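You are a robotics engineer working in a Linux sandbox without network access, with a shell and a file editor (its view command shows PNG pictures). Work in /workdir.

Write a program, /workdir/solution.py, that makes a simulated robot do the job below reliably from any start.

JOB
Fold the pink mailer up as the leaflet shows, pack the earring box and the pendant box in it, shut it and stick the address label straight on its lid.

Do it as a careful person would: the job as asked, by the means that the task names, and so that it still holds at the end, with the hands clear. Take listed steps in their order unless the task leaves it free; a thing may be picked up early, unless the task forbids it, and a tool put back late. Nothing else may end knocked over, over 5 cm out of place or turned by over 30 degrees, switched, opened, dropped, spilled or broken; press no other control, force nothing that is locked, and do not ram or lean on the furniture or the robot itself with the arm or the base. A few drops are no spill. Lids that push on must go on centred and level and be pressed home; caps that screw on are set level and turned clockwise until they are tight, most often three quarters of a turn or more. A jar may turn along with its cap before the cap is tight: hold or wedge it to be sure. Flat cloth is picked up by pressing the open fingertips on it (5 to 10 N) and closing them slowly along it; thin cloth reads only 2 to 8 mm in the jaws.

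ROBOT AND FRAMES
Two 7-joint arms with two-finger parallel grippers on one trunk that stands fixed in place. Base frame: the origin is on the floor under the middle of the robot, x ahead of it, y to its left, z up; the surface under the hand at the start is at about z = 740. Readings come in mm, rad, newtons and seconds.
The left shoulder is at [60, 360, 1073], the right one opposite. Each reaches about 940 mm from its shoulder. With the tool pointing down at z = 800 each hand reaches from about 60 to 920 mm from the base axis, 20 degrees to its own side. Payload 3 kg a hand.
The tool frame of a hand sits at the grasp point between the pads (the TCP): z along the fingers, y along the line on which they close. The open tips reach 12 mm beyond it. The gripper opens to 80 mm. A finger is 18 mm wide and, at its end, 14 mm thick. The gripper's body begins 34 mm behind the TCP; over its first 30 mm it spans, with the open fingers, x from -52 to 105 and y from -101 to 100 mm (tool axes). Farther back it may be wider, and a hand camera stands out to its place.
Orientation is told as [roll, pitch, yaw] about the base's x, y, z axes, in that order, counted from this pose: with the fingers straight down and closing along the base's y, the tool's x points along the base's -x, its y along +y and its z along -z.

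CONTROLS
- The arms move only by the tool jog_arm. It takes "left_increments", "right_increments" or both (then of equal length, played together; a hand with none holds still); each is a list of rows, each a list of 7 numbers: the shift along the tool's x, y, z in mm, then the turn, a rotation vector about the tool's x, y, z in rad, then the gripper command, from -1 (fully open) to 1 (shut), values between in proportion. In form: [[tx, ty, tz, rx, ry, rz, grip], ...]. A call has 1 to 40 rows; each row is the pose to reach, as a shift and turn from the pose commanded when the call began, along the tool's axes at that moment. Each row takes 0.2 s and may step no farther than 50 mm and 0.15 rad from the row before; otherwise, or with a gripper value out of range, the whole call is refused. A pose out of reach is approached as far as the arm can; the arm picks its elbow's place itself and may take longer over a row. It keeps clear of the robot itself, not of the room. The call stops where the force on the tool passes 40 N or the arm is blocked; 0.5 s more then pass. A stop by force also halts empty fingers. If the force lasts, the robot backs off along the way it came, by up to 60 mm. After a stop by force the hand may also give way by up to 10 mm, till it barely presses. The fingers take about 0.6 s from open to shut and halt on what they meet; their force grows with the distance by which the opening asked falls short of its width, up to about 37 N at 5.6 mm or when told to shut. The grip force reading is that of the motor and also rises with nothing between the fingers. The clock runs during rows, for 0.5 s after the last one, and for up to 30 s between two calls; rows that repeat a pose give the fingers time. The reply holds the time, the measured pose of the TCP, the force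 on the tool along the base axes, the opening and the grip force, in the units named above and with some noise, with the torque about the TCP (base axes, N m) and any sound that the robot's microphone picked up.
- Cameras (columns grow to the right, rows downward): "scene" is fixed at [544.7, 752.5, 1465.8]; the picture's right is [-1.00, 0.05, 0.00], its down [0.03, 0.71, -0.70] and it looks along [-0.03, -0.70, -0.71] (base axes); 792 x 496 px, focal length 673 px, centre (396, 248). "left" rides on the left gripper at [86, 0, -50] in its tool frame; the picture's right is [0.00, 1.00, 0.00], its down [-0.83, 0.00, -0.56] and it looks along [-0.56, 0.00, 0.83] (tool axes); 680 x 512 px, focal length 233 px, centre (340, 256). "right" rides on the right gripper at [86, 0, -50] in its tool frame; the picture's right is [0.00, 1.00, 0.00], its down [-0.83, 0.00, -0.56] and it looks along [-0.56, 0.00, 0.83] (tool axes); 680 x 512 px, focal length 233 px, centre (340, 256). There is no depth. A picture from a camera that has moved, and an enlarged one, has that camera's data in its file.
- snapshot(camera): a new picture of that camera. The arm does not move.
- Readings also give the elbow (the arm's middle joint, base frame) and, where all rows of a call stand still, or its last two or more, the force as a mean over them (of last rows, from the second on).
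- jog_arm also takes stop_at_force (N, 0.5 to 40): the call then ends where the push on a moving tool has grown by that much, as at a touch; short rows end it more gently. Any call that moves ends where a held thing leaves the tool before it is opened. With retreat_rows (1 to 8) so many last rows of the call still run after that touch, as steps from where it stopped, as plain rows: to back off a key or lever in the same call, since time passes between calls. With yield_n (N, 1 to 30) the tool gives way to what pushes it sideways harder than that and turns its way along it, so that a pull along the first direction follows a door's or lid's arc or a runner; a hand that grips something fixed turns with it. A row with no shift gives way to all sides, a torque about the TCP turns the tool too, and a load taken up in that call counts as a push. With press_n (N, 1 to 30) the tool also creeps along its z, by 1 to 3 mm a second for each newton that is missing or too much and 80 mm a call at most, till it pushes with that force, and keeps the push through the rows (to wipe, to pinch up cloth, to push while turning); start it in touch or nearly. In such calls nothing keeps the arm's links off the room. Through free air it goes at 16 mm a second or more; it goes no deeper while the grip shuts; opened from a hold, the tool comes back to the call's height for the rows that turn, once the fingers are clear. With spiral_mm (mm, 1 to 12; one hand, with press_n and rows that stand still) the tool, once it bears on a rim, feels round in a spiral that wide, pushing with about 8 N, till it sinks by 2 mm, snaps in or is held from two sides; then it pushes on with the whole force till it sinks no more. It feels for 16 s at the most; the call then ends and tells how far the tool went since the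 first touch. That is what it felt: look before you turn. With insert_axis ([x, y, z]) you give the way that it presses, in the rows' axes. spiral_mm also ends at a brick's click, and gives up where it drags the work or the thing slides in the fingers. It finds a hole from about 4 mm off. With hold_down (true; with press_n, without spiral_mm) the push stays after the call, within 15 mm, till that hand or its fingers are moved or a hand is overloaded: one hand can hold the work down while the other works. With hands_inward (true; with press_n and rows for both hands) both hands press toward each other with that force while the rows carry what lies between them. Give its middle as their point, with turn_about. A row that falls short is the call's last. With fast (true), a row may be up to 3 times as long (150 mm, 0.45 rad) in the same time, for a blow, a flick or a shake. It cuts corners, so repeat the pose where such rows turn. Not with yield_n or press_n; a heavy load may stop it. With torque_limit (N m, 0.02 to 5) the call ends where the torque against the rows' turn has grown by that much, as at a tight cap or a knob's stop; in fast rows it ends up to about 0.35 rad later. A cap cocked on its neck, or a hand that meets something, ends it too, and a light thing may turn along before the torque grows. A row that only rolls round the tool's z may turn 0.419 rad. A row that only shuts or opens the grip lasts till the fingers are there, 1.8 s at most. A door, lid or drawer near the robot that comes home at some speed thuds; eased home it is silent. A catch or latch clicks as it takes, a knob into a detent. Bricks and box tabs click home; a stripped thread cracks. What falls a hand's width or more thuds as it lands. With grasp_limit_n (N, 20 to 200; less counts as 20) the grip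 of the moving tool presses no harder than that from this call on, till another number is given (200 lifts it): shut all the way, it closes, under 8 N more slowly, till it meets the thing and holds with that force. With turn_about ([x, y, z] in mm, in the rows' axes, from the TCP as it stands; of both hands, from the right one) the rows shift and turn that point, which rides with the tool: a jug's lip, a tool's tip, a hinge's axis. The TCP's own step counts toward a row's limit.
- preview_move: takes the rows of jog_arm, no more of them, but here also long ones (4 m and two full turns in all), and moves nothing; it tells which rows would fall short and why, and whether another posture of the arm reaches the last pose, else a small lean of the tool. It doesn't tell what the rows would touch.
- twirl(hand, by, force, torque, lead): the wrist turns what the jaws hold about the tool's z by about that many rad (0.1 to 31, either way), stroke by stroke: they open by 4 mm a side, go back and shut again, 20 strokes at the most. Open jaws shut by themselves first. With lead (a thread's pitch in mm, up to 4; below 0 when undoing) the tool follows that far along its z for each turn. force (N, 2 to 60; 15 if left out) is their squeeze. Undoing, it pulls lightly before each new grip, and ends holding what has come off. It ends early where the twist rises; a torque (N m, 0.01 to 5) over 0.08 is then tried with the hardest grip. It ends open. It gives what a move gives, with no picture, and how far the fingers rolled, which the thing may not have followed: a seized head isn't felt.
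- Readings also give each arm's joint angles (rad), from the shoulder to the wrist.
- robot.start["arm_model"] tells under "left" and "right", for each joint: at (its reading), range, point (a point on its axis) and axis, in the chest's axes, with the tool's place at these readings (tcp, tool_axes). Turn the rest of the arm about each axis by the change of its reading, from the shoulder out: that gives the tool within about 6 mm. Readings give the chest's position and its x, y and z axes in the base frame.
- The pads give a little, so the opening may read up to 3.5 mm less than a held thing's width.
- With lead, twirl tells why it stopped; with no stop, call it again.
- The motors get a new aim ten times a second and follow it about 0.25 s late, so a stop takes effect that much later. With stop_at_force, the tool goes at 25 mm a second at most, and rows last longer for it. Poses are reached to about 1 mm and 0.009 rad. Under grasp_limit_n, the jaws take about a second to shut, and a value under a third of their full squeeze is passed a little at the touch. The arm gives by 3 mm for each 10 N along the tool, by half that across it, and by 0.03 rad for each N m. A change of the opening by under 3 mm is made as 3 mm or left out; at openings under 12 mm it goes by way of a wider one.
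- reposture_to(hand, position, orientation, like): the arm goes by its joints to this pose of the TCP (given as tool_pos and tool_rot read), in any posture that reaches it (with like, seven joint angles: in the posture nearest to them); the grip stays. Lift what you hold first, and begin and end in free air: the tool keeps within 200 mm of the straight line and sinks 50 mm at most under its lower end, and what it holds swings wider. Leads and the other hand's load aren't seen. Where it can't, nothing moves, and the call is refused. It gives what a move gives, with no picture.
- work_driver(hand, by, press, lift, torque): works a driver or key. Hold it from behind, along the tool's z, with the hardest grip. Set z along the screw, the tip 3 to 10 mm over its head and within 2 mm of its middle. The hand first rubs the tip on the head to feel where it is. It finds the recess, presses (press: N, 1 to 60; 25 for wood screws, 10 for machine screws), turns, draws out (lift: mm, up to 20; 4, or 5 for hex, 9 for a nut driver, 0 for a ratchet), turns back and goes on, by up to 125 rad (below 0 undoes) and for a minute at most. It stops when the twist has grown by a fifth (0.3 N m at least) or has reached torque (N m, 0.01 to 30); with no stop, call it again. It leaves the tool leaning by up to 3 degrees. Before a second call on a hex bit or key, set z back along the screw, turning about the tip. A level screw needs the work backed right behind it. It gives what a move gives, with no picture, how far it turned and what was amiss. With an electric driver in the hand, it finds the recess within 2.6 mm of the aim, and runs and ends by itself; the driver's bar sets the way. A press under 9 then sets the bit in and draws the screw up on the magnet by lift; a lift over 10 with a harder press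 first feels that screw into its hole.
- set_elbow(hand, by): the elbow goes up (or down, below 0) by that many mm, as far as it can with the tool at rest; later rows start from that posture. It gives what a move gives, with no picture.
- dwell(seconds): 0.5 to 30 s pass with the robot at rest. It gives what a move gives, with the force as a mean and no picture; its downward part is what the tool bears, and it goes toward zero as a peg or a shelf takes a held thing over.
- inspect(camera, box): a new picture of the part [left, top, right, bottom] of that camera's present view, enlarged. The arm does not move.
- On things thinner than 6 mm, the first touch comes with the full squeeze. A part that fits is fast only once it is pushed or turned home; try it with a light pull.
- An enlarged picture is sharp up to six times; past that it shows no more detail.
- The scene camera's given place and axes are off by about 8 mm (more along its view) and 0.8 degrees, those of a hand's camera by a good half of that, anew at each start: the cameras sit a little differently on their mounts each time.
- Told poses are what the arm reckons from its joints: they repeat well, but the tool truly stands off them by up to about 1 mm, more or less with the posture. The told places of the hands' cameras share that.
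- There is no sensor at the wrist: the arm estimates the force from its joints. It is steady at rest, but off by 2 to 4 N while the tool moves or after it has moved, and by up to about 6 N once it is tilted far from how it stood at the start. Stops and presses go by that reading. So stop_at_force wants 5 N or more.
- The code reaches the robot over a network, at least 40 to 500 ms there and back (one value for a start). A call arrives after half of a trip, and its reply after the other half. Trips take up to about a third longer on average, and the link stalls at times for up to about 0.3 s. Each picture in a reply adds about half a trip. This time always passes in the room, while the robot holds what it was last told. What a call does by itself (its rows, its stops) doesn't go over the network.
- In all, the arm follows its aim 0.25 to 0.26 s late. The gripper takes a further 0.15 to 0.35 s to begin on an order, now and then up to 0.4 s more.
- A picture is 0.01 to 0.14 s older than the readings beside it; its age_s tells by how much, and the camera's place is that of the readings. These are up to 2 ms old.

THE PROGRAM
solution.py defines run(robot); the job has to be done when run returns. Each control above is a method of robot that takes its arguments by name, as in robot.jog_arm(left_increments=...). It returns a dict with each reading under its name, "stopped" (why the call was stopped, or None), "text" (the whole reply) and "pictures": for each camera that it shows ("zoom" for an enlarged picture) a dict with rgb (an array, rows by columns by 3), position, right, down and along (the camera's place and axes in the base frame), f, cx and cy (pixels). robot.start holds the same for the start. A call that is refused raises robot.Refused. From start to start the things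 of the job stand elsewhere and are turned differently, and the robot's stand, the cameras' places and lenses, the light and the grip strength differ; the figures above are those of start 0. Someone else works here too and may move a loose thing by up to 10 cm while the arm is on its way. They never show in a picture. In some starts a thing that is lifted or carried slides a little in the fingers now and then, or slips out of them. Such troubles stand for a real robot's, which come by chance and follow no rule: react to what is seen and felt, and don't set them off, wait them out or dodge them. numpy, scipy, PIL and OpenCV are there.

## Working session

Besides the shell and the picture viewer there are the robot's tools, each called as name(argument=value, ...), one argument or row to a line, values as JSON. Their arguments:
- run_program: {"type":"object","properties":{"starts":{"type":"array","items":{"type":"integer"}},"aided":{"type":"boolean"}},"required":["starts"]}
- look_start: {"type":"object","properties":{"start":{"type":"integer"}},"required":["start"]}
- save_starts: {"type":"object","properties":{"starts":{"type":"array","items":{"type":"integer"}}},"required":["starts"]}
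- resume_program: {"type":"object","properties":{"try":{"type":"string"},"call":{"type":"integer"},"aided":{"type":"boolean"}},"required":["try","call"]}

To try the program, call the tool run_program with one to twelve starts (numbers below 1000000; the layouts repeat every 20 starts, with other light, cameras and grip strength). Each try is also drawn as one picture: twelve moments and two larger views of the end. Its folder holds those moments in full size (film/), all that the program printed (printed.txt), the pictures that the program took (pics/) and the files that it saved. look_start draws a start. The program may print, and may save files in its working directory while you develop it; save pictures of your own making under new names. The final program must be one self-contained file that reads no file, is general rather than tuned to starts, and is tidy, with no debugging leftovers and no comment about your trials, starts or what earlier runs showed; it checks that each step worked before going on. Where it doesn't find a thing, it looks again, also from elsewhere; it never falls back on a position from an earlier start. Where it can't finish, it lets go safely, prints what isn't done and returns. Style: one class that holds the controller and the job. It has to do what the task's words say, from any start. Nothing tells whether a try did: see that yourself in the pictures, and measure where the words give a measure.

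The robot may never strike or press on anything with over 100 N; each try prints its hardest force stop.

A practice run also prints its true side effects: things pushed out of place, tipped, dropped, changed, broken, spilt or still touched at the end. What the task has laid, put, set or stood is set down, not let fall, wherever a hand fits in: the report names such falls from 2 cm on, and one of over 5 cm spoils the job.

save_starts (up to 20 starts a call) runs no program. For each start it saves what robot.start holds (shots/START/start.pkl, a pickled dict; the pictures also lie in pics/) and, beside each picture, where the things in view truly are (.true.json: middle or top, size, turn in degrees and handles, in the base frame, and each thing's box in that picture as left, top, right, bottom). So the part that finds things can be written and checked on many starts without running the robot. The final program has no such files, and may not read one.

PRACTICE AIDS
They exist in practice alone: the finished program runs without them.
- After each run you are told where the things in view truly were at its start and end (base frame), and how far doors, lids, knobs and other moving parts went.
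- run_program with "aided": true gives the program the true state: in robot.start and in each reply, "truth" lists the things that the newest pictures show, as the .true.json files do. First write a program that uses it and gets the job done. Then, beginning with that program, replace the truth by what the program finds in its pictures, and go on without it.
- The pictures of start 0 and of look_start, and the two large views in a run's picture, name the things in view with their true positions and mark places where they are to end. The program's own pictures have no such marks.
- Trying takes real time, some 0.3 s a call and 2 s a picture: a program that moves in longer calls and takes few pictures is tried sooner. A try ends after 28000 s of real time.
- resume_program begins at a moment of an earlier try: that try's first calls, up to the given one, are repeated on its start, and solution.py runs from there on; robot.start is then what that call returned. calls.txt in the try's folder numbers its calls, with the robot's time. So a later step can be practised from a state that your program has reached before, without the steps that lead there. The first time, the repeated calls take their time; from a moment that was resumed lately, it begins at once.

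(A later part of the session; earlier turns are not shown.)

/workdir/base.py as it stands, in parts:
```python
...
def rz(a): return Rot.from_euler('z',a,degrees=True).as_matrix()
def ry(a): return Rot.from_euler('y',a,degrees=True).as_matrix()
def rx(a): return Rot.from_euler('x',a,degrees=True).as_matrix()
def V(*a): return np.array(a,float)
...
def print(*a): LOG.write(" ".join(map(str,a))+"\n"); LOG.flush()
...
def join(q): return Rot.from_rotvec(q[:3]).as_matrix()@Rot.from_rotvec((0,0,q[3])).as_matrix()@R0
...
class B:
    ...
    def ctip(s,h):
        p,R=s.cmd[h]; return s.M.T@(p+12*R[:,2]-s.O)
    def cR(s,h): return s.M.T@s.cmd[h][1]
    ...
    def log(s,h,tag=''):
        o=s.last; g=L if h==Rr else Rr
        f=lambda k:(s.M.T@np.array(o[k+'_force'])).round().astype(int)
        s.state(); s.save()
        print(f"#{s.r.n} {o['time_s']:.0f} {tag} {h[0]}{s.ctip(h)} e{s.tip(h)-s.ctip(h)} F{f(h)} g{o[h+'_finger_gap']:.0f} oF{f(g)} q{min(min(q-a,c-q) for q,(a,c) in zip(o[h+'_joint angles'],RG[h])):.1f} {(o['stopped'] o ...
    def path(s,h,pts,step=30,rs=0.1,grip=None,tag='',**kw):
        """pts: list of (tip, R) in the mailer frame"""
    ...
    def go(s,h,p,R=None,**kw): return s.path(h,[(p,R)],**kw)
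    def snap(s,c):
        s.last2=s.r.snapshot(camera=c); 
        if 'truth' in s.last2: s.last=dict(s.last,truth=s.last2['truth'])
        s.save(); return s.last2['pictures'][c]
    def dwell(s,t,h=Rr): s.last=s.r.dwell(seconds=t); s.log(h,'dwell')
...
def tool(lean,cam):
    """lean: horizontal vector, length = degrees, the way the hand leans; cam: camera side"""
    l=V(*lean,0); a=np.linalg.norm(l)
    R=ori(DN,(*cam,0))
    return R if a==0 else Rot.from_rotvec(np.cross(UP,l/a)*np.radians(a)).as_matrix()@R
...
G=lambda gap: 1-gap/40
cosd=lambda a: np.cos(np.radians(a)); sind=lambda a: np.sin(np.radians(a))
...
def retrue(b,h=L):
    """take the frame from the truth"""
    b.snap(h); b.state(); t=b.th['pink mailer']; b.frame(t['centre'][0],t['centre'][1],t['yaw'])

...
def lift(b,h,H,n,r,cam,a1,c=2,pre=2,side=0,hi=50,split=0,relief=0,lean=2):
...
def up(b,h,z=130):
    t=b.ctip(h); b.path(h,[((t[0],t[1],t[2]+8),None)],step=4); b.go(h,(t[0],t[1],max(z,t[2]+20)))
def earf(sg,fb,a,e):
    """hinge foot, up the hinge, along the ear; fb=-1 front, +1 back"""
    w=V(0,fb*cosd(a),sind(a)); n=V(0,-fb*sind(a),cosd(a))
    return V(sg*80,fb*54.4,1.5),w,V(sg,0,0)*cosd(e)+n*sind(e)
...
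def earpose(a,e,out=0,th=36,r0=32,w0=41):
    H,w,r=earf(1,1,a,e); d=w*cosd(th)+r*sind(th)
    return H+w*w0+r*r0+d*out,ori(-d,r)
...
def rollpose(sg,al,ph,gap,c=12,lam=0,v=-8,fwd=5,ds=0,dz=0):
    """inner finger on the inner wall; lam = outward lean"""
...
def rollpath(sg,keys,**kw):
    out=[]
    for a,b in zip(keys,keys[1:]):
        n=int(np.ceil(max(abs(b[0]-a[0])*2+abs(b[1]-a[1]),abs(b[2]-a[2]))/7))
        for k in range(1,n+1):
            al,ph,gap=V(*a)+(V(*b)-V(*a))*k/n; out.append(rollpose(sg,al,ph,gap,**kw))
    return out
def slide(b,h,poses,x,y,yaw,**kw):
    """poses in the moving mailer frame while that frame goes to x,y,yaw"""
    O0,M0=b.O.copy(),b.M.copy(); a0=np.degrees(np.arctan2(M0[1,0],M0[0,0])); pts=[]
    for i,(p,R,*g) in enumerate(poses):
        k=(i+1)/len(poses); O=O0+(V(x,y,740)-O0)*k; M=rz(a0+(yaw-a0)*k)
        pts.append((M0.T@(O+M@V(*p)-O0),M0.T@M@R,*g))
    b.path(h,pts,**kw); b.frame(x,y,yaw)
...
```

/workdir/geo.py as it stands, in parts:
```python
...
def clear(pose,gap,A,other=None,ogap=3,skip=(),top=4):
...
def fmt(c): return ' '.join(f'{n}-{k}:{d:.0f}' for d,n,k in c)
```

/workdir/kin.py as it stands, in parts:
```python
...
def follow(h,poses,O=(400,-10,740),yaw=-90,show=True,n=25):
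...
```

```bash
cd /workdir
cat > /tmp/k.py <<'E'
from geo import *
A=dict(fw=88,lfe=90,rfe=86,lbe=90,rbe=88,bw=89,low=90,lwt=81,liw=98)
D=tool((0,0),(0,-1))
for hv,hf,hz in ((-40,10,36),(-40,15,38),(-38,20,42)):
  H=(V(-79.7,hv,hz),rx(hf)@D)
  print('holder',hv,hf,hz,fmt(clear(H,9,A,skip=('low','lwt','liw','lfe'))),follow(L,[H],O=(420,70,740),show=False),follow(L,[H],O=(500,30,740),show=False))
  for v,fwd in ((-4,0),(-8,3)):
    r=[]
    for al,ph,gap in [(70,55,70),(90,65,70),(90,90,70),(90,130,45),(90,150,30),(90,180,10)]:
      p,R,g=rollpose(1,al,ph,gap,v=v,fwd=fwd)
      c=[x for x in clear((p,R),gap,dict(A,row=al,rwt=min(ph*.7,90),riw=ph-min(ph*.7,90)),H,9,skip=('riw','row','rwt','rfe','rbe'),top=12) if x[1][0]!='k']
      r.append(fmt(c[:2]))
    print('  ',v,fwd,' | '.join(r))
  for fw in (15,20):
   for yaw in (0,-15,15):
    r=[]
    for e in (55,90,120,145):
      Hh,w,rr=earf(1,1,90,e); n=V(sind(e),cosd(e),0); R=rz(yaw)@rx(fw)@D
      sup=9*abs(R[:,0]@n)+14*abs(R[:,1]@n)
      p=Hh+w*38+rr*40+n*(1.5+sup)
      r.append(fmt(clear((p,R),0,dict(A,rbe=e),H,9,skip=('rbe',),top=2)))
    print('   ear',fw,yaw,' | '.join(r))
E
./k
```

```text
holder -40 10 36 k2-fw:0 f2-fw:3 k1-fw:3 f1-fw:4 [np.float64(0.32262060437557105)] [np.float64(0.5164906659239556)]
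   -4 0 black-rlw:11 body-other body:14 | black-rlw:7 black-l:7 | black-l:7 black-rlw:7 | body-other body:3 black-l:7 | body-other body:3 black-rlw:6 | body-other body:3 black-l:6
   -8 3 body-other body:8 black-rlw:18 | body-other body:5 black-l:14 | body-other body:1 f1-other body:13 | body-other body:-3 body-other wrist:8 | body-other body:-3 wrist-other body:9 | body-other body:-4 body-rwt:10
   ear 15 0 black-rlw:-10 body-l:14 | body-other body:2 black-rlw:5 | body-other body:-2 f2-rfe:3 | wrist-other body:-3 black-l:1
   ear 15 -15 black-rlw:-11 body-l:-8 | black-rlw:1 body-l:6 | wrist-other body:1 f2-rfe:1 | wrist-other body:-5 brk-other body:-2
   ear 15 15 black-rlw:-11 body-other body:7 | body-other body:-13 black-rlw:1 | body-other body:-21 black-rlw:5 | body-other body:-16 black-l:-3
   ear 20 0 black-rlw:-5 body-other body:9 | body-other body:-8 f1-rfe:6 | body-other body:-11 f2-rfe:2 | wrist-other body:-6 body-other body:-4
   ear 20 -15 black-rlw:-6 body-l:-4 | black-rlw:7 f1-rfe:8 | wrist-other body:-5 f2-rfe:-0 | wrist-other body:-10 brk-other body:-3
   ear 20 15 black-rlw:-6 body-other body:7 | body-other body:-13 f1-rfe:4 | body-other body:-21 f2-rfe:4 | body-other body:-21 wrist-other body:1
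holder -40 15 38 k2-fw:-2 f2-fw:1 k1-fw:3 f1-fw:3 [np.float64(0.036996853022083)] [np.float64(0.5189272145803443)]
   -4 0 black-rlw:11 body-other body:23 | black-rlw:7 black-l:7 | black-l:7 black-rlw:7 | black-l:7 black-rlw:7 | black-rlw:6 black-l:6 | black-l:6 black-rlw:6
   -8 3 body-other body:17 black-rlw:18 | body-other body:12 black-l:14 | body-other body:7 black-rlw:14 | body-other body:1 black-rlw:14 | body-other body:1 wrist-other body:13 | body-other body:0 body-rwt:10
   ear 15 0 black-rlw:-10 body-l:14 | black-rlw:5 black-l:6 | f2-rfe:3 body-other body:7 | wrist-other body:0 black-l:1
   ear 15 -15 black-rlw:-11 body-l:-8 | black-rlw:1 body-l:6 | f2-rfe:1 wrist-other body:4 | cam-other body:-3 brk-other body:-3
   ear 15 15 black-rlw:-11 body-other body:8 | body-other body:-12 black-rlw:1 | body-other body:-16 black-rlw:5 | body-other body:-8 black-l:-3
   ear 20 0 black-rlw:-5 body-other body:18 | body-other body:1 f1-rfe:6 | body-other body:-3 f2-rfe:2 | wrist-other body:-5 body-other body:4
   ear 20 -15 black-rlw:-6 body-l:-4 | black-rlw:7 f1-rfe:8 | wrist-other body:-2 f2-rfe:-0 | wrist-other body:-10 brk-other body:-4
   ear 20 15 black-rlw:-6 body-other body:8 | body-other body:-12 f1-rfe:4 | body-other body:-21 f2-rfe:4 | body-other body:-16 black-l:2
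holder -38 20 42 k2-fw:0 f2-fw:2 k1-fw:3 f1-fw:4 [np.float64(-0.05069612763032859)] [np.float64(0.26602046159092585)]
   -4 0 black-rlw:11 body-other body:29 | black-rlw:7 black-l:7 | black-l:7 black-rlw:7 | black-l:7 black-rlw:7 | black-rlw:6 black-l:6 | black-l:6 black-rlw:6
   -8 3 black-rlw:18 body-other body:23 | black-l:14 black-rlw:14 | body-other body:10 black-rlw:14 | body-other body:3 black-rlw:14 | body-other body:2 black-l:14 | body-other body:2 body-rwt:10
   ear 15 0 black-rlw:-10 body-l:14 | black-rlw:5 black-l:6 | f2-rfe:3 f1-rfe:8 | black-l:1 black-rlw:1
   ear 15 -15 black-rlw:-11 body-l:-8 | black-rlw:1 body-l:6 | f2-rfe:1 black-l:4 | brk-other body:-5 cam-other body:-4
   ear 15 15 black-rlw:-11 body-other body:9 | body-other body:-11 black-rlw:1 | body-other body:-14 black-rlw:5 | body-other body:-6 black-l:-3
   ear 20 0 black-rlw:-5 body-rlw:19 | f1-rfe:6 body-other body:6 | f2-rfe:2 body-other body:3 | wrist-other body:-2 black-rlw:7
   ear 20 -15 black-rlw:-6 body-l:-4 | black-rlw:7 f1-rfe:8 | f2-rfe:-0 wrist-other body:-0 | wrist-other body:-6 brk-other body:-4
   ear 20 15 black-rlw:-6 body-other body:9 | body-other body:-12 f1-rfe:4 | body-other body:-20 f2-rfe:4 | body-other body:-12 black-l:2
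```

```bash
cd /workdir && cat > /tmp/k.py <<'E'
from geo import *
A=dict(fw=88,lfe=90,rfe=86,lbe=90,rbe=88,bw=89,low=90,lwt=81,liw=98)
D=tool((0,0),(0,-1))
ep=lambda e: earpose(90,e,th=32,r0=36,w0=42)
for e in (48,70,90,100,110,120): print(e,fmt(clear(ep(e),3,dict(A,rbe=e),skip=('rbe',))))
print(np.array(follow(Rr,[ep(e) for e in (48,70,90,100,110,120)],O=(500,30,740),yaw=-82,show=False)))
for O,yaw in (((420,70,740),-90),((480,70,740),-112),((460,80,740),-105),((500,30,740),-82)):
  for hf in (10,15):
    print(O,yaw,hf,np.array(follow(L,[(V(-79.7,-38,38),rx(hf)@D)],O=O,yaw=yaw,show=False)),np.array(follow(Rr,[rollpose(1,al,ph,gap,v=-4,fwd=0)[:2] for al,ph,gap in[(0,28,70),(45,45,70),(90,65,70),(90,180,10)]],O=O,yaw=yaw,show=False)))
E
./k; cat > /tmp/x.py <<'E'
def run(robot):
    b=B(robot); D=tool((0,0),(0,-1))
    ep=lambda a,e,out=0: earpose(a,e,out,th=32,r0=36,w0=42)
    b.path(Rr,[ep(90,48)]*2,grip=G(30)); b.path(Rr,[ep(90,48,60)],step=10); b.go(Rr,(190,-20,150),D,grip=-1); retrue(b,Rr); b.log(Rr,'let go')
    b.go(L,(-79.7,-38,100),rx(15)@D,grip=G(30)); b.go(L,(-79.7,-46,68)); b.go(L,(-79.7,-38,38),step=8); b.path(L,[(b.ctip(L),None)]*2,grip=1,tag='pinch')
    b.go(L,(-79.7,-38,35.5),step=1,tag='press'); retrue(b,Rr); b.log(L)
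    R=rx(20)@D
    def ear(e,out=0):
        Hh,w,rr=earf(1,1,90,e); n=V(sind(e),cosd(e),0)
        return Hh+w*38+rr*40+n*(1.5+out+9*abs(R[:,0]@n)+7*abs(R[:,1]@n))+V(47,0,0),R
    e0=b.ang['rbe']
    p,_=ear(e0,6); b.go(Rr,p+V(25,-20,50),R); b.go(Rr,p+V(20,0,0)); b.go(Rr,p,step=5)
    for e1 in (105,125,145):
        b.path(Rr,[ear(e) for e in np.arange(70,e1+1,5)],tag='ear'); b.snap(Rr); b.dwell(6)
        b.path(Rr,[ear(e) for e in np.arange(e1,59,-10)]); b.snap(Rr); b.log(Rr,'free')
    b.go(Rr,b.ctip(Rr)+V(30,-10,60)); b.snap('scene')
E
./mk 42 170
```

```text
48 black-rlw:5 body-fw:7 body-rfe:8 k1-rfe:18
70 f1-rfe:6 body-fw:7 k1-rfe:10 body-rfe:10
90 f2-rfe:7 f1-rfe:9 k2-rfe:11 body-rfe:12
100 f2-rfe:6 k2-rfe:10 body-rfe:11 brk-fw:12
110 body-l:6 brk-fw:8 f2-rfe:8 k2-rfe:9
120 body-l:-7 cam-fw:-2 brk-fw:1 body-rfe:9
[0.21 0.11 0.25 0.49 0.73 0.65]
(420, 70, 740) -90 10 [0.32] [0.35 0.42 0.62 0.67]
(420, 70, 740) -90 15 [0.04] [0.35 0.42 0.62 0.67]
(480, 70, 740) -112 10 [0.44] [0.29 0.43 0.71 0.76]
(480, 70, 740) -112 15 [0.39] [0.29 0.43 0.71 0.76]
(460, 80, 740) -105 10 [0.36] [0.31 0.44 0.7  0.75]
(460, 80, 740) -105 15 [0.32] [0.31 0.44 0.7  0.75]
(500, 30, 740) -82 10 [0.52] [0.65 0.66 0.79 0.82]
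(500, 30, 740) -82 15 [0.46] [0.65 0.66 0.79 0.82]
```

resume_program(
  try="042_start17",
  call=170,
  aided=true,
)

```text
start 17: the program ran to its end; ended at 370 s after 30 calls; force stops 0; side effects: order box left side is still touched; order box left inner is still touched; picture: runs/043_start17/film.png
truly, at the start (base frame, mm): pink mailer middle [478.0, -8.0, 741.0], turned -93.0 degrees; earring box middle [499.0, 317.0, 760.0], turned -87.0 degrees; pink mailer inside top [482.0, -8.0, 743.0], turned -93.0 degrees; pendant box middle [609.0, 323.0, 760.0], turned -87.0 degrees; address label middle [530.0, -325.0, 815.0], turned -87.0 degrees; order board middle [559.0, 320.0, 745.0], turned -87.0 degrees; label feeder middle [573.0, -323.0, 777.0], turned -87.0 degrees; pink mailer right lid wing middle [642.0, -110.0, 741.0], turned to 0.0 degrees (shut 90.0, open 0.0); pink mailer right back ear middle [557.0, -115.0, 741.0], turned to 0.0 degrees (shut 90.0, open 0.0); pink mailer left inner wall middle [486.0, 173.0, 741.0], turned to 0.0 degrees (shut 90.0, open 0.0); pink mailer right inner wall middle [470.0, -189.0, 741.0], turned to 0.0 degrees (shut 90.0, open 0.0); pink mailer right wall top middle [472.0, -156.0, 741.0], turned to 0.0 degrees (shut 90.0, open 0.0); pink mailer right outer wall middle [473.0, -122.0, 741.0], turned to -0.0 degrees (shut 90.0, open 0.0); pink mailer lid middle [645.0, -15.0, 741.0], turned to -0.0 degrees (shut 90.0, open 0.0); pink mailer left wall top middle [485.0, 140.0, 741.0], turned to 0.0 degrees (shut 90.0, open 0.0); pink mailer back wall middle [563.0, -12.0, 741.0], turned to -0.0 degrees (shut 90.0, open 0.0)
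truly, at the end (base frame, mm): pink mailer middle [499.0, 30.0, 742.0], turned -83.0 degrees; earring box middle [499.0, 317.0, 760.0], turned -87.0 degrees; pink mailer inside top [502.0, 31.0, 743.0], turned -83.0 degrees; pendant box middle [609.0, 323.0, 760.0], turned -87.0 degrees; address label middle [530.0, -325.0, 815.0], turned -87.0 degrees; pink mailer left front ear middle [458.0, 106.0, 771.0], turned to 89.5 degrees (shut 90.0, open 0.0); pink mailer left wall top middle [488.0, 109.0, 803.0], turned to 81.0 degrees (shut 90.0, open 0.0); pink mailer left inner wall middle [489.0, 106.0, 774.0], turned to 99.4 degrees (shut 90.0, open 0.0); pink mailer left outer wall middle [488.0, 113.0, 772.0], turned to 90.0 degrees (shut 90.0, open 0.0); pink mailer left back ear middle [519.0, 113.0, 771.0], turned to 89.5 degrees (shut 90.0, open 0.0); pink mailer front wall middle [444.0, 23.0, 772.0], turned to 89.1 degrees (shut 90.0, open 0.0); pink mailer right lid wing middle [566.0, -56.0, 855.0], turned to 0.6 degrees (shut 90.0, open 0.0); pink mailer right inner wall middle [522.0, -150.0, 742.0], turned to 0.1 degrees (shut 90.0, open 0.0); pink mailer right wall top middle [517.0, -117.0, 742.0], turned to -0.1 degrees (shut 90.0, open 0.0); pink mailer left lid wing middle [542.0, 131.0, 855.0], turned to 0.0 degrees (shut 90.0, open 0.0); pink mailer back wall middle [553.0, 37.0, 772.0], turned to 88.9 degrees (shut 90.0, open 0.0)
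truly, parts that move: pink mailer right lid wing turns from 90 (shut) to 0 (open) degrees: 0 at the start, 0 to 0.7 on the way, 0.6 at the end; pink mailer right back ear turns from 90 (shut) to 0 (open) degrees: 0 at the start, 0 to 142.8 on the way, 84.7 at the end; pink mailer left inner wall turns from 90 (shut) to 0 (open) degrees: 0 at the start, 0 to 99.8 on the way, 99.4 at the end; pink mailer right inner wall turns from 90 (shut) to 0 (open) degrees: 0 at the start, 0 to 0.2 on the way, 0.1 at the end; pink mailer right wall top turns from 90 (shut) to 0 (open) degrees: 0 at the start, -0.2 to 0 on the way, -0.1 at the end; pink mailer right outer wall turns from 90 (shut) to 0 (open) degrees: -0 at the start, -0 to 0.8 on the way, 0.3 at the end; pink mailer lid turns from 90 (shut) to 0 (open) degrees: -0 at the start, -0.4 to -0 on the way, -0.3 at the end; pink mailer left wall top turns from 90 (shut) to 0 (open) degrees: 0 at the start, -0.1 to 98.5 on the way, 81 at the end
```

```bash
cd /workdir; ./lg 190
```

```text
/workdir/runs/043_start17/
#171 319 r[104.1 27.6 43.5] e[ 0.4 -0.2 0.1] F[2 1 1] g30 oF[ 0 -1 0] q0.2 M=500,32,741,-83,0 bw=89 lwt=81 rbe=64 rfe=86 rlw=1 row=1
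#172 321 r[125.4 4. 94.4] e[ 0.4 -0.2 -0.3] F[2 1 0] g30 oF[-1 -2 1] q0.2 M=500,31,741,-83,0 liw=98 lwt=81 rbe=65 rfe=86 rlw=1 row=1
#173 323 r[190. -20. 150.] e[ 1.3 -0.4 -0.2] F[-1 2 0] g80 oF[1 0 1] q0.6 M=500,31,741,-83,0 fw=88 lbe=90 lfe=90 liw=98 low=90 lwt=81 rlw=1
#174 323 let go r[188.9 -20.9 150. ] e[ 1.3 -0.4 -0.2] F[-1 2 0] g80 oF[1 0 1] q0.6 M=500,31,741,-83,0 fw=88 lbe=90 lfe=90 liw=98 low=90 lwt=81 rlw=1
#175 325 l[-79.7 -38. 100. ] e[-0.4 -0.3 -0.3] F[-2 -2 3] g30 oF[-1 1 1] q0.4 M=500,31,741,-83,0 bw=89 fw=88 lbe=90 lfe=90 liw=98 low=90 lwt=81 rlw=1
#176 326 l[-79.7 -46. 68. ] e[ 0.1 -0.4 0.1] F[-1 -2 1] g30 oF[0 1 1] q0.4 M=500,31,741,-83,0 bw=89 fw=88 lbe=90 lfe=90 liw=98 low=90 lwt=81 rlw=1
#177 327 l[-79.7 -38. 38. ] e[ 0.3 -0.5 -0.3] F[-1 -1 2] g30 oF[-1 1 0] q0.4 M=498,32,741,-82,0 bw=89 fw=89 lbe=90 lfe=90 liw=98 low=90 lwt=81 rlw=1
#178 328 pinch l[-79.7 -38. 38. ] e[ 0.4 -0.4 0. ] F[ 0 -2 1] g9 oF[0 1 0] q0.4 M=498,30,742,-83,0 bw=89 fw=89 lbe=90 lfe=90 liw=99 low=90 lwt=81 rlw=1
#179 330 press l[-79.7 -38. 35.5] e[0.6 0.1 2.3] F[-1 -2 7] g9 oF[0 1 0] q0.4 M=498,30,742,-83,0 bw=89 fw=89 lbe=90 lfe=90 liw=99 low=90 lwt=81 rlw=1
#180 330 l[-80.4 -35.9 35.5] e[0.6 0.1 2.3] F[-1 -2 7] g9 oF[0 1 0] q0.4 M=498,30,742,-83,0 bw=89 fw=89 lbe=90 lfe=90 liw=99 low=90 lwt=81 rlw=1
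#181 331 r[184.5 5.3 89.5] e[ 0.5 -0.2 -0.1] F[0 0 0] g80 oF[0 1 8] q0.6 M=498,30,742,-83,0 fw=89 lbe=90 lfe=90 liw=99 low=90 lwt=81 rlw=1
#182 332 r[179.5 25.3 39.5] e[-0.1 -0.2 0.2] F[0 0 1] g80 oF[-1 -6 15] q0.5 M=498,30,742,-83,0 fw=89 lbe=90 lfe=90 liw=99 low=90 lwt=81 rbe=66 rfe=86
#183 333 r[159.5 25.3 39.5] e[ 0.5 -0.1 0.2] F[1 0 0] g80 oF[ 0 -2 7] q0.5 M=498,30,742,-83,0 fw=89 lbe=90 lfe=90 liw=99 low=90 lwt=81 rbe=66 rfe=86
#184 335 ear r[126.7 13.1 39.5] e[ 1.1 -0.4 0.5] F[ 1 0 -1] g80 oF[ 0 -1 7] q0.5 M=498,30,742,-83,0 fw=89 lbe=90 lfe=90 liw=99 low=90 lwt=81 rbe=103 rfe=86
#186 342 dwell r[126.7 13.1 39.5] e[ 1.1 -0.5 0.5] F[ 1 0 -1] g80 oF[0 0 7] q0.5 M=498,30,742,-83,0 fw=89 lbe=90 lfe=90 liw=99 low=90 lwt=81 rbe=103 rfe=86
#187 344 r[154.3 23. 39.5] e[-0.2 -0.2 0. ] F[ 1 -1 0] g80 oF[-1 -1 8] q0.5 M=498,30,742,-83,0 fw=89 lbe=90 lfe=90 liw=99 low=90 lwt=81 rbe=82 rfe=86
#188 344 free r[154.3 23. 39.5] e[-0.2 -0.2 0. ] F[ 1 -1 0] g80 oF[-1 -1 8] q0.5 M=498,30,742,-83,0 fw=89 lbe=90 lfe=90 liw=99 low=90 lwt=81 rbe=82 rfe=86
#189 347 ear r[114. 14.7 39.5] e[ 0.5 -0.6 -0.4] F[1 0 0] g80 oF[-1 -1 7] q0.5 M=499,30,742,-83,0 lbe=90 lfe=90 liw=99 low=90 lwt=81 rbe=123 rfe=86 rlw=1
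#191 353 dwell r[114. 14.7 39.5] e[ 0.8 -0.2 -0.3] F[1 0 0] g80 oF[-1 -1 7] q0.5 M=499,30,742,-83,0 lbe=90 lfe=90 liw=99 low=90 lwt=81 rbe=123 rfe=86 rlw=1
#192 355 r[154.3 23. 39.5] e[ 0.6 -0.4 0.3] F[0 1 0] g80 oF[-1 -1 7] q0.5 M=498,30,742,-83,0 fw=89 lbe=90 lfe=90 liw=99 low=90 lwt=81 rbe=82 rfe=86
#193 355 free r[154.3 23. 39.5] e[ 0.6 -0.4 0.3] F[0 1 0] g80 oF[-1 -1 7] q0.5 M=498,30,742,-83,0 fw=89 lbe=90 lfe=90 liw=99 low=90 lwt=81 rbe=82 rfe=86
#194 359 ear r[101.4 21.3 39.5] e[ 0.1 -0.6 0.2] F[2 1 0] g80 oF[-1 -1 8] q0.5 M=499,30,742,-83,0 fw=89 lbe=90 lfe=90 liw=99 low=90 lwt=81 rbe=143 rfe=86 rlw=1
#196 366 dwell r[101.4 21.3 39.5] e[ 0.4 -0.5 0.2] F[1 1 0] g80 oF[ 0 -1 7] q0.5 M=499,30,742,-83,0 fw=89 lbe=90 lfe=90 liw=99 low=90 lwt=81 rbe=142 rfe=86 rlw=1
#197 368 r[154.3 23. 39.5] e[ 1. -0.4 0.5] F[0 1 0] g80 oF[-1 -2 8] q0.5 M=499,30,742,-83,0 fw=89 lbe=90 lfe=90 liw=99 low=90 lwt=81 rbe=85 rfe=86
#198 368 free r[154.3 23. 39.5] e[ 1. -0.4 0.5] F[0 1 0] g80 oF[-1 -2 8] q0.5 M=499,30,742,-83,0 fw=89 lbe=90 lfe=90 liw=99 low=90 lwt=81 rbe=85 rfe=86
#199 370 r[184.3 13. 99.5] e[ 1. -0.8 -0.4] F[0 1 1] g80 oF[-1 0 6] q0.6 M=499,30,742,-83,0 bw=89 fw=89 lbe=90 lfe=90 liw=99 low=90 lwt=81 rlw=1
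```

```bash
cd /workdir
cat > /tmp/x.py <<'E'
def run(robot):
    b=B(robot); D=tool((0,0),(0,-1)); h=Rr
    b.go(Rr,(260,-40,150),D)
    p,R=b.ctip(L),b.cR(L)
    slide(b,L,[(p+V(0,0,2.5),R)]*16,460,80,-105,tag='carry'); b.go(L,p,ry(1)@R,step=1); retrue(b,Rr); b.log(L)
    pt=lift(b,h,(147.3,0),(1,0),63,(0,-1),66,hi=80,relief=3,split=7); b.dwell(4,h)
    b.go(h,b.ctip(h)+V(45,0,10),step=8); up(b,h,90); b.snap(h); b.log(h)
    kw=dict(v=-5,fwd=0)
    p,R,g=rollpose(1,0,28,50,ds=8,**kw)
    b.go(h,p+V(0,0,70),R,grip=g); b.go(h,p); b.go(h,rollpose(1,0,28,50,**kw)[0],step=2,tag='touch')
    K=[(0,28,50),(20,35,60),(45,45,70),(70,55,70),(90,65,70),(90,90,70),(90,110,60),(90,130,45),(90,150,30),(90,165,20)]
    for i in range(len(K)-1):
        b.path(h,rollpath(1,K[i:i+2],**kw),tag=str(K[i+1])); b.snap(h); b.log(h)
    b.path(h,[((77,-5,29),None,G(15)),((79,-5,29),None,G(11)),((79.7,-5,29),None,1),((79.7,-5,29),None,1)],tag='squeeze'); b.snap(h); b.log(h)
    b.path(h,[(b.ctip(h),None)]*3,grip=G(30),tag='open'); up(b,h,150); b.snap(h); b.log(h); b.snap('scene')
E
./mk 43 199
```

```text
(no output)
```

resume_program(
  try="043_start17",
  call=199,
  aided=true,
)

```text
start 17: the program ran to its end; ended at 424 s after 48 calls; force stops 0; side effects: order box left side is still touched; order box left inner is still touched; picture: runs/044_start17/film.png
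truly, at the start (base frame, mm): pink mailer middle [478.0, -8.0, 741.0], turned -93.0 degrees; earring box middle [499.0, 317.0, 760.0], turned -87.0 degrees; pink mailer inside top [482.0, -8.0, 743.0], turned -93.0 degrees; pendant box middle [609.0, 323.0, 760.0], turned -87.0 degrees; address label middle [530.0, -325.0, 815.0], turned -87.0 degrees; order board middle [559.0, 320.0, 745.0], turned -87.0 degrees; label feeder middle [573.0, -323.0, 777.0], turned -87.0 degrees; pink mailer right lid wing middle [642.0, -110.0, 741.0], turned to 0.0 degrees (shut 90.0, open 0.0); pink mailer right back ear middle [557.0, -115.0, 741.0], turned to 0.0 degrees (shut 90.0, open 0.0); pink mailer left inner wall middle [486.0, 173.0, 741.0], turned to 0.0 degrees (shut 90.0, open 0.0); pink mailer right inner wall middle [470.0, -189.0, 741.0], turned to 0.0 degrees (shut 90.0, open 0.0); pink mailer right wall top middle [472.0, -156.0, 741.0], turned to 0.0 degrees (shut 90.0, open 0.0); pink mailer right outer wall middle [473.0, -122.0, 741.0], turned to -0.0 degrees (shut 90.0, open 0.0); pink mailer lid middle [645.0, -15.0, 741.0], turned to -0.0 degrees (shut 90.0, open 0.0); pink mailer left wall top middle [485.0, 140.0, 741.0], turned to 0.0 degrees (shut 90.0, open 0.0); pink mailer back wall middle [563.0, -12.0, 741.0], turned to -0.0 degrees (shut 90.0, open 0.0)
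truly, at the end (base frame, mm): pink mailer middle [459.0, 80.0, 742.0], turned -105.0 degrees; earring box middle [499.0, 317.0, 760.0], turned -87.0 degrees; pink mailer inside top [463.0, 79.0, 743.0], turned -105.0 degrees; pendant box middle [609.0, 323.0, 760.0], turned -87.0 degrees; address label middle [530.0, -325.0, 815.0], turned -87.0 degrees; pink mailer left front ear middle [451.0, 165.0, 771.0], turned to 89.8 degrees (shut 90.0, open 0.0); pink mailer left inner wall middle [479.0, 154.0, 773.0], turned to 96.2 degrees (shut 90.0, open 0.0); pink mailer left wall top middle [480.0, 157.0, 803.0], turned to 84.3 degrees (shut 90.0, open 0.0); pink mailer left outer wall middle [481.0, 160.0, 772.0], turned to 90.3 degrees (shut 90.0, open 0.0); pink mailer right lid wing middle [489.0, -26.0, 855.0], turned to 0.6 degrees (shut 90.0, open 0.0); pink mailer front wall middle [407.0, 94.0, 772.0], turned to 89.1 degrees (shut 90.0, open 0.0); pink mailer right inner wall middle [434.0, -12.0, 808.0], turned to 59.9 degrees (shut 90.0, open 0.0); pink mailer tuck flap middle [516.0, 65.0, 934.0], turned to 0.0 degrees (shut 90.0, open 0.0); pink mailer lid middle [514.0, 65.0, 855.0], turned to -0.3 degrees (shut 90.0, open 0.0); pink mailer left lid wing middle [538.0, 156.0, 855.0], turned to 0.0 degrees (shut 90.0, open 0.0); pink mailer right wall top middle [427.0, -38.0, 792.0], turned to 45.3 degrees (shut 90.0, open 0.0)
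truly, parts that move: pink mailer right lid wing turns from 90 (shut) to 0 (open) degrees: 0 at the start, 0 to 0.7 on the way, 0.6 at the end; pink mailer right back ear turns from 90 (shut) to 0 (open) degrees: 0 at the start, 0 to 142.8 on the way, 89.3 at the end; pink mailer left inner wall turns from 90 (shut) to 0 (open) degrees: 0 at the start, 0 to 99.4 on the way, 96.2 at the end; pink mailer right inner wall turns from 90 (shut) to 0 (open) degrees: 0 at the start, 0 to 111.2 on the way, 59.9 at the end; pink mailer right wall top turns from 90 (shut) to 0 (open) degrees: 0 at the start, -0.1 to 85.7 on the way, 45.3 at the end; pink mailer right outer wall turns from 90 (shut) to 0 (open) degrees: -0 at the start, -0 to 90 on the way, 88.2 at the end; pink mailer lid turns from 90 (shut) to 0 (open) degrees: -0 at the start, -0.3 to -0 on the way, -0.3 at the end; pink mailer left wall top turns from 90 (shut) to 0 (open) degrees: 0 at the start, 0 to 84.3 on the way, 84.3 at the end
```

```bash
cd /workdir; ./lg 300 | sed -e 's/ lbe=[0-9]*//; s/ lfe=[0-9]*//; s/ liw=[0-9]*//; s/ low=[0-9]*//; s/ lwt=[0-9]*//' | cut -c1-200
```

```text
/workdir/runs/044_start17/
#200 371 r[260. -40. 150.] e[ 0.1 -0.5 -0.6] F[ 0 2 -1] g80 oF[ 0 -1 6] q0.5 M=498,30,742,-83,0 bw=89 fw=89 rbe=85 rfe=86
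#201 375 carry l[-142.3 -34.8 38. ] e[ 0.6 -0.6 -0.1] F[1 0 2] g9 oF[0 1 0] q0.3 M=459,79,742,-105,0 bw=89 fw=89 rbe=85 rfe=86
#202 376 l[-80.4 -35.9 35.5] e[ 1.1 -0.1 2.3] F[ 2 -1 7] g9 oF[0 1 0] q0.3 M=460,79,742,-105,0 bw=89 fw=89 rbe=85 rfe=86
#203 376 l[-81.4 -36.2 35.5] e[ 1.1 -0.1 2.3] F[ 2 -1 7] g9 oF[0 1 0] q0.3 M=460,79,742,-105,0 bw=89 fw=89 rfe=86
#204 378 r[229.3 0. 80.5] e[-0.2 -0.2 0.2] F[-1 1 0] g0 oF[ 1 -5 14] q0.4 M=460,80,742,-105,0 bw=89 fw=89
#205 379 r[229.3 0. 5.5] e[ 0.5 -0.5 0.1] F[0 1 1] g0 oF[ 2 -4 10] q0.5 M=460,80,742,-105,0 bw=89 fw=89
#206 380 r[229.3 0. -0. ] e[ 0.2 -0.3 0.9] F[-1 1 2] g0 oF[ 0 -3 8] q0.5 M=460,80,741,-105,0 bw=89 fw=89
#207 382 catch r[221.3 0. -0. ] e[ 1.1 -0.6 0.9] F[ 5 -1 6] g0 oF[-1 -2 7] q0.5 M=460,80,742,-105,0 bw=89 fw=89
#208 382 catch r[220.3 -0. -0. ] e[ 1.8 -0.5 0.9] F[ 7 -2 6] g0 oF[-2 -1 7] q0.5 M=460,80,742,-105,0 bw=89 fw=89
edge at 61.81173721884193
#209 384 lift r[219.1 0. 17. ] e[ 1.4 -0.2 -0.1] F[ 2 1 -1] g0 oF[-2 0 4] q0.5 M=460,81,742,-105,0 bw=89 fw=89 riw=3 row=4 rwt=3
#211 386 lift r[208.4 0. 40.5] e[ 1.1 0.3 -0.1] F[5 1 2] g0 oF[-7 -2 10] q0.5 M=460,82,742,-105,0 bw=89 fw=89 rbe=85 riw=15 row=3 rwt=17
#213 389 lift r[187.7 0. 57.8] e[ 0. -0.1 0.7] F[3 1 2] g0 oF[-4 -3 8] q0.5 M=460,81,742,-105,0 fw=89 rbe=85 riw=16 rlw=1 rwt=46
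#215 393 dwell r[187.7 0. 57.8] e[ 0.2 -0.1 0.7] F[3 1 1] g0 oF[-3 -5 14] q0.5 M=460,81,742,-105,0 fw=89 rbe=85 riw=16 rlw=1 rwt=47
#216 395 r[232.7 0. 67.8] e[ 0.2 -0.3 0.1] F[-1 0 0] g0 oF[0 1 4] q0.4 M=460,80,742,-105,0 bw=89 fw=89 riw=3 rwt=22
#217 396 r[232.7 0. 75.8] e[ 1.2 -0. -0.4] F[ 0 1 -1] g0 oF[ 0 -5 12] q0.4 M=459,80,742,-105,0 bw=89 fw=89 riw=3 rwt=22
#218 397 r[232.7 0. 90. ] e[ 0.3 -0.4 0.1] F[-1 0 0] g0 oF[0 2 2] q0.3 M=460,80,742,-105,0 bw=89 fw=89 riw=3 rlw=1 rwt=22
#219 397 r[232.7 0. 90. ] e[ 0.3 -0.4 0.1] F[-1 0 0] g0 oF[0 2 2] q0.3 M=459,80,742,-105,0 bw=89 fw=89 riw=3 rlw=1 rwt=22
#220 398 r[250.7 -5. 87.7] e[ 0.5 -0.6 0.2] F[0 1 0] g50 oF[ 2 -1 2] q0.3 M=460,80,742,-105,0 bw=89 fw=89 rfe=86 riw=3 rwt=22
#221 399 r[250.7 -5. 17.7] e[ 0.2 -0.7 -0. ] F[0 0 0] g50 oF[ 1 -4 4] q0.4 M=460,80,742,-105,0 bw=89 fw=89 riw=3 rwt=22
#222 401 touch r[242.7 -5. 17.7] e[ 0.2 -0.4 -0.1] F[1 2 0] g50 oF[ 0 -1 2] q0.4 M=460,80,742,-105,0 bw=89 fw=89 riw=3 rwt=22
#223 403 (20, 35, 60) r[225. -5. 62.3] e[ 0.5 -0.2 0.1] F[ 2 1 -1] g60 oF[-1 0 1] q0.4 M=460,80,742,-105,0 bw=89 fw=89 riw=10 row=9 rwt=37
#224 403 r[225. -5. 62.3] e[ 0.5 -0.2 0.1] F[ 2 1 -1] g60 oF[-1 0 1] q0.4 M=460,80,742,-105,0 bw=89 fw=89 riw=10 row=9 rwt=37
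#225 406 (45, 45, 70) r[179.2 -5. 98.3] e[0.6 0. 0.1] F[1 1 0] g71 oF[-3 -5 15] q0.4 M=460,80,742,-105,0 bw=89 fw=89 riw=14 rlw=1 row=33 rwt=48
#226 406 r[179.2 -5. 98.3] e[0.6 0. 0.1] F[1 1 0] g71 oF[-3 -5 15] q0.4 M=460,80,742,-105,0 fw=89 riw=14 rlw=1 row=33 rwt=48
#227 409 (70, 55, 70) r[126. -5. 105.2] e[ 0.8 0.4 -0. ] F[ 2 -1 1] g71 oF[-2 -4 4] q0.6 M=460,80,742,-105,0 fw=89 rfe=87 riw=14 rlw=1 row=59 rwt=56
#228 409 r[126. -5. 105.2] e[ 0.8 0.4 -0. ] F[ 2 -1 1] g71 oF[-2 -4 4] q0.6 M=460,80,742,-105,0 fw=89 rfe=87 riw=14 rlw=1 row=59 rwt=56
#229 411 (90, 65, 70) r[86. -5. 89.6] e[ 0.9 -0.1 -0.1] F[0 1 2] g71 oF[ 0 -1 7] q0.6 M=460,80,742,-105,0 rbe=88 rfe=88 riw=14 rlw=1 row=79 rwt=63
#230 411 r[86. -5. 89.6] e[ 0.9 -0.1 -0.1] F[0 1 2] g71 oF[ 0 -1 7] q0.6 M=460,80,742,-105,0 rbe=88 rfe=88 riw=14 rlw=1 row=79 rwt=63
#231 412 (90, 90, 70) r[79.8 -5. 68.7] e[ 0.7 -0. 0.1] F[0 0 2] g71 oF[ 1 -2 1] q0.6 M=460,80,742,-105,0 rbe=88 rfe=89 riw=14 rlw=1 row=80 rwt=83
#232 412 r[79.8 -5. 68.7] e[ 0.7 -0. 0.1] F[0 0 2] g71 oF[ 1 -2 1] q0.6 M=460,80,742,-105,0 rbe=88 rfe=89 riw=14 rlw=1 row=80 rwt=83
#233 414 (90, 110, 60) r[75.5 -5. 56.3] e[ 0.1 -0. 2. ] F[ 3 -1 6] g60 oF[-1 0 -1] q0.6 M=460,80,742,-105,0 rbe=88 rfe=88 riw=27 rlw=1 row=78 rwt=84
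#234 414 r[75.5 -5. 56.3] e[ 0.1 -0. 2. ] F[ 3 -1 6] g60 oF[-1 0 -1] q0.6 M=460,81,741,-105,0 rbe=88 rfe=88 riw=27 rlw=1 row=78 rwt=84
#235 415 (90, 130, 45) r[72.8 -5. 44.9] e[-0.1 -0.2 2.7] F[0 1 8] g46 oF[2 0 2] q0.6 M=459,80,742,-105,0 fw=89 rbe=89 rfe=89 riw=72 row=82 rwt=55
#236 415 r[72.8 -5. 44.9] e[-0.1 -0.2 2.7] F[0 1 8] g46 oF[2 0 2] q0.6 M=459,80,742,-105,0 fw=89 rbe=89 rfe=89 riw=72 row=82 rwt=55
#237 416 (90, 150, 30) r[73.5 -5. 36. ] e[ 0. -0.2 1. ] F[-1 0 1] g30 oF[ 1 -1 8] q0.6 M=459,80,741,-105,0 fw=89 rbe=89 rfe=89 riw=73 row=88 rwt=75
#238 416 r[73.5 -5. 36. ] e[ 0. -0.2 1. ] F[-1 0 1] g30 oF[ 1 -1 8] q0.6 M=459,80,742,-105,0 fw=89 rbe=89 rfe=89 riw=72 row=88 rwt=76
#239 418 (90, 165, 20) r[76.2 -5. 31.4] e[-0. -0.3 0.6] F[-2 1 2] g20 oF[1 0 2] q0.5 M=459,80,742,-105,0 fw=89 rbe=89 rfe=89 riw=78 row=89 rwt=86
#240 418 r[76.2 -5. 31.4] e[-0. -0.3 0.6] F[-2 1 2] g20 oF[1 0 2] q0.5 M=459,80,742,-105,0 fw=89 rbe=89 rfe=89 riw=78 row=89 rwt=86
#241 420 squeeze r[79.7 -5. 29. ] e[ 0.1 -0.1 2. ] F[-3 1 6] g9 oF[ 0 -1 4] q0.5 M=459,79,741,-105,0 fw=89 rbe=90 rfe=90 riw=111 row=90 rwt=69
#242 420 r[79.7 -5. 29. ] e[ 0.1 -0.1 2. ] F[-3 1 6] g9 oF[ 0 -1 4] q0.5 M=459,79,742,-105,0 fw=89 rbe=90 rfe=90 riw=111 row=90 rwt=69
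#243 422 open r[79.7 -5. 29. ] e[ 0. -0.5 2.2] F[-2 1 0] g30 oF[ 2 -1 2] q0.5 M=459,80,742,-105,0 fw=89 rbe=89 rfe=89 riw=94 row=88 rwt=68
#244 423 r[79.7 -5. 37. ] e[0.3 0.5 0.3] F[-1 2 0] g30 oF[3 0 1] q0.5 M=459,79,742,-105,0 fw=89 rbe=89 rfe=89 riw=92 row=88 rwt=66
#245 424 r[ 79.7 -5. 150. ] e[ 0.4 -0.3 0.1] F[ 0 1 -1] g30 oF[ 1 -1 3] q0.7 M=459,80,742,-105,0 fw=89 riw=60 rlw=1
#246 424 r[ 79.7 -5. 150. ] e[ 0.4 -0.3 0.1] F[ 0 1 -1] g30 oF[ 1 -1 3] q0.7 M=459,80,742,-105,0 fw=89 riw=60 rlw=1 rwt=45
```

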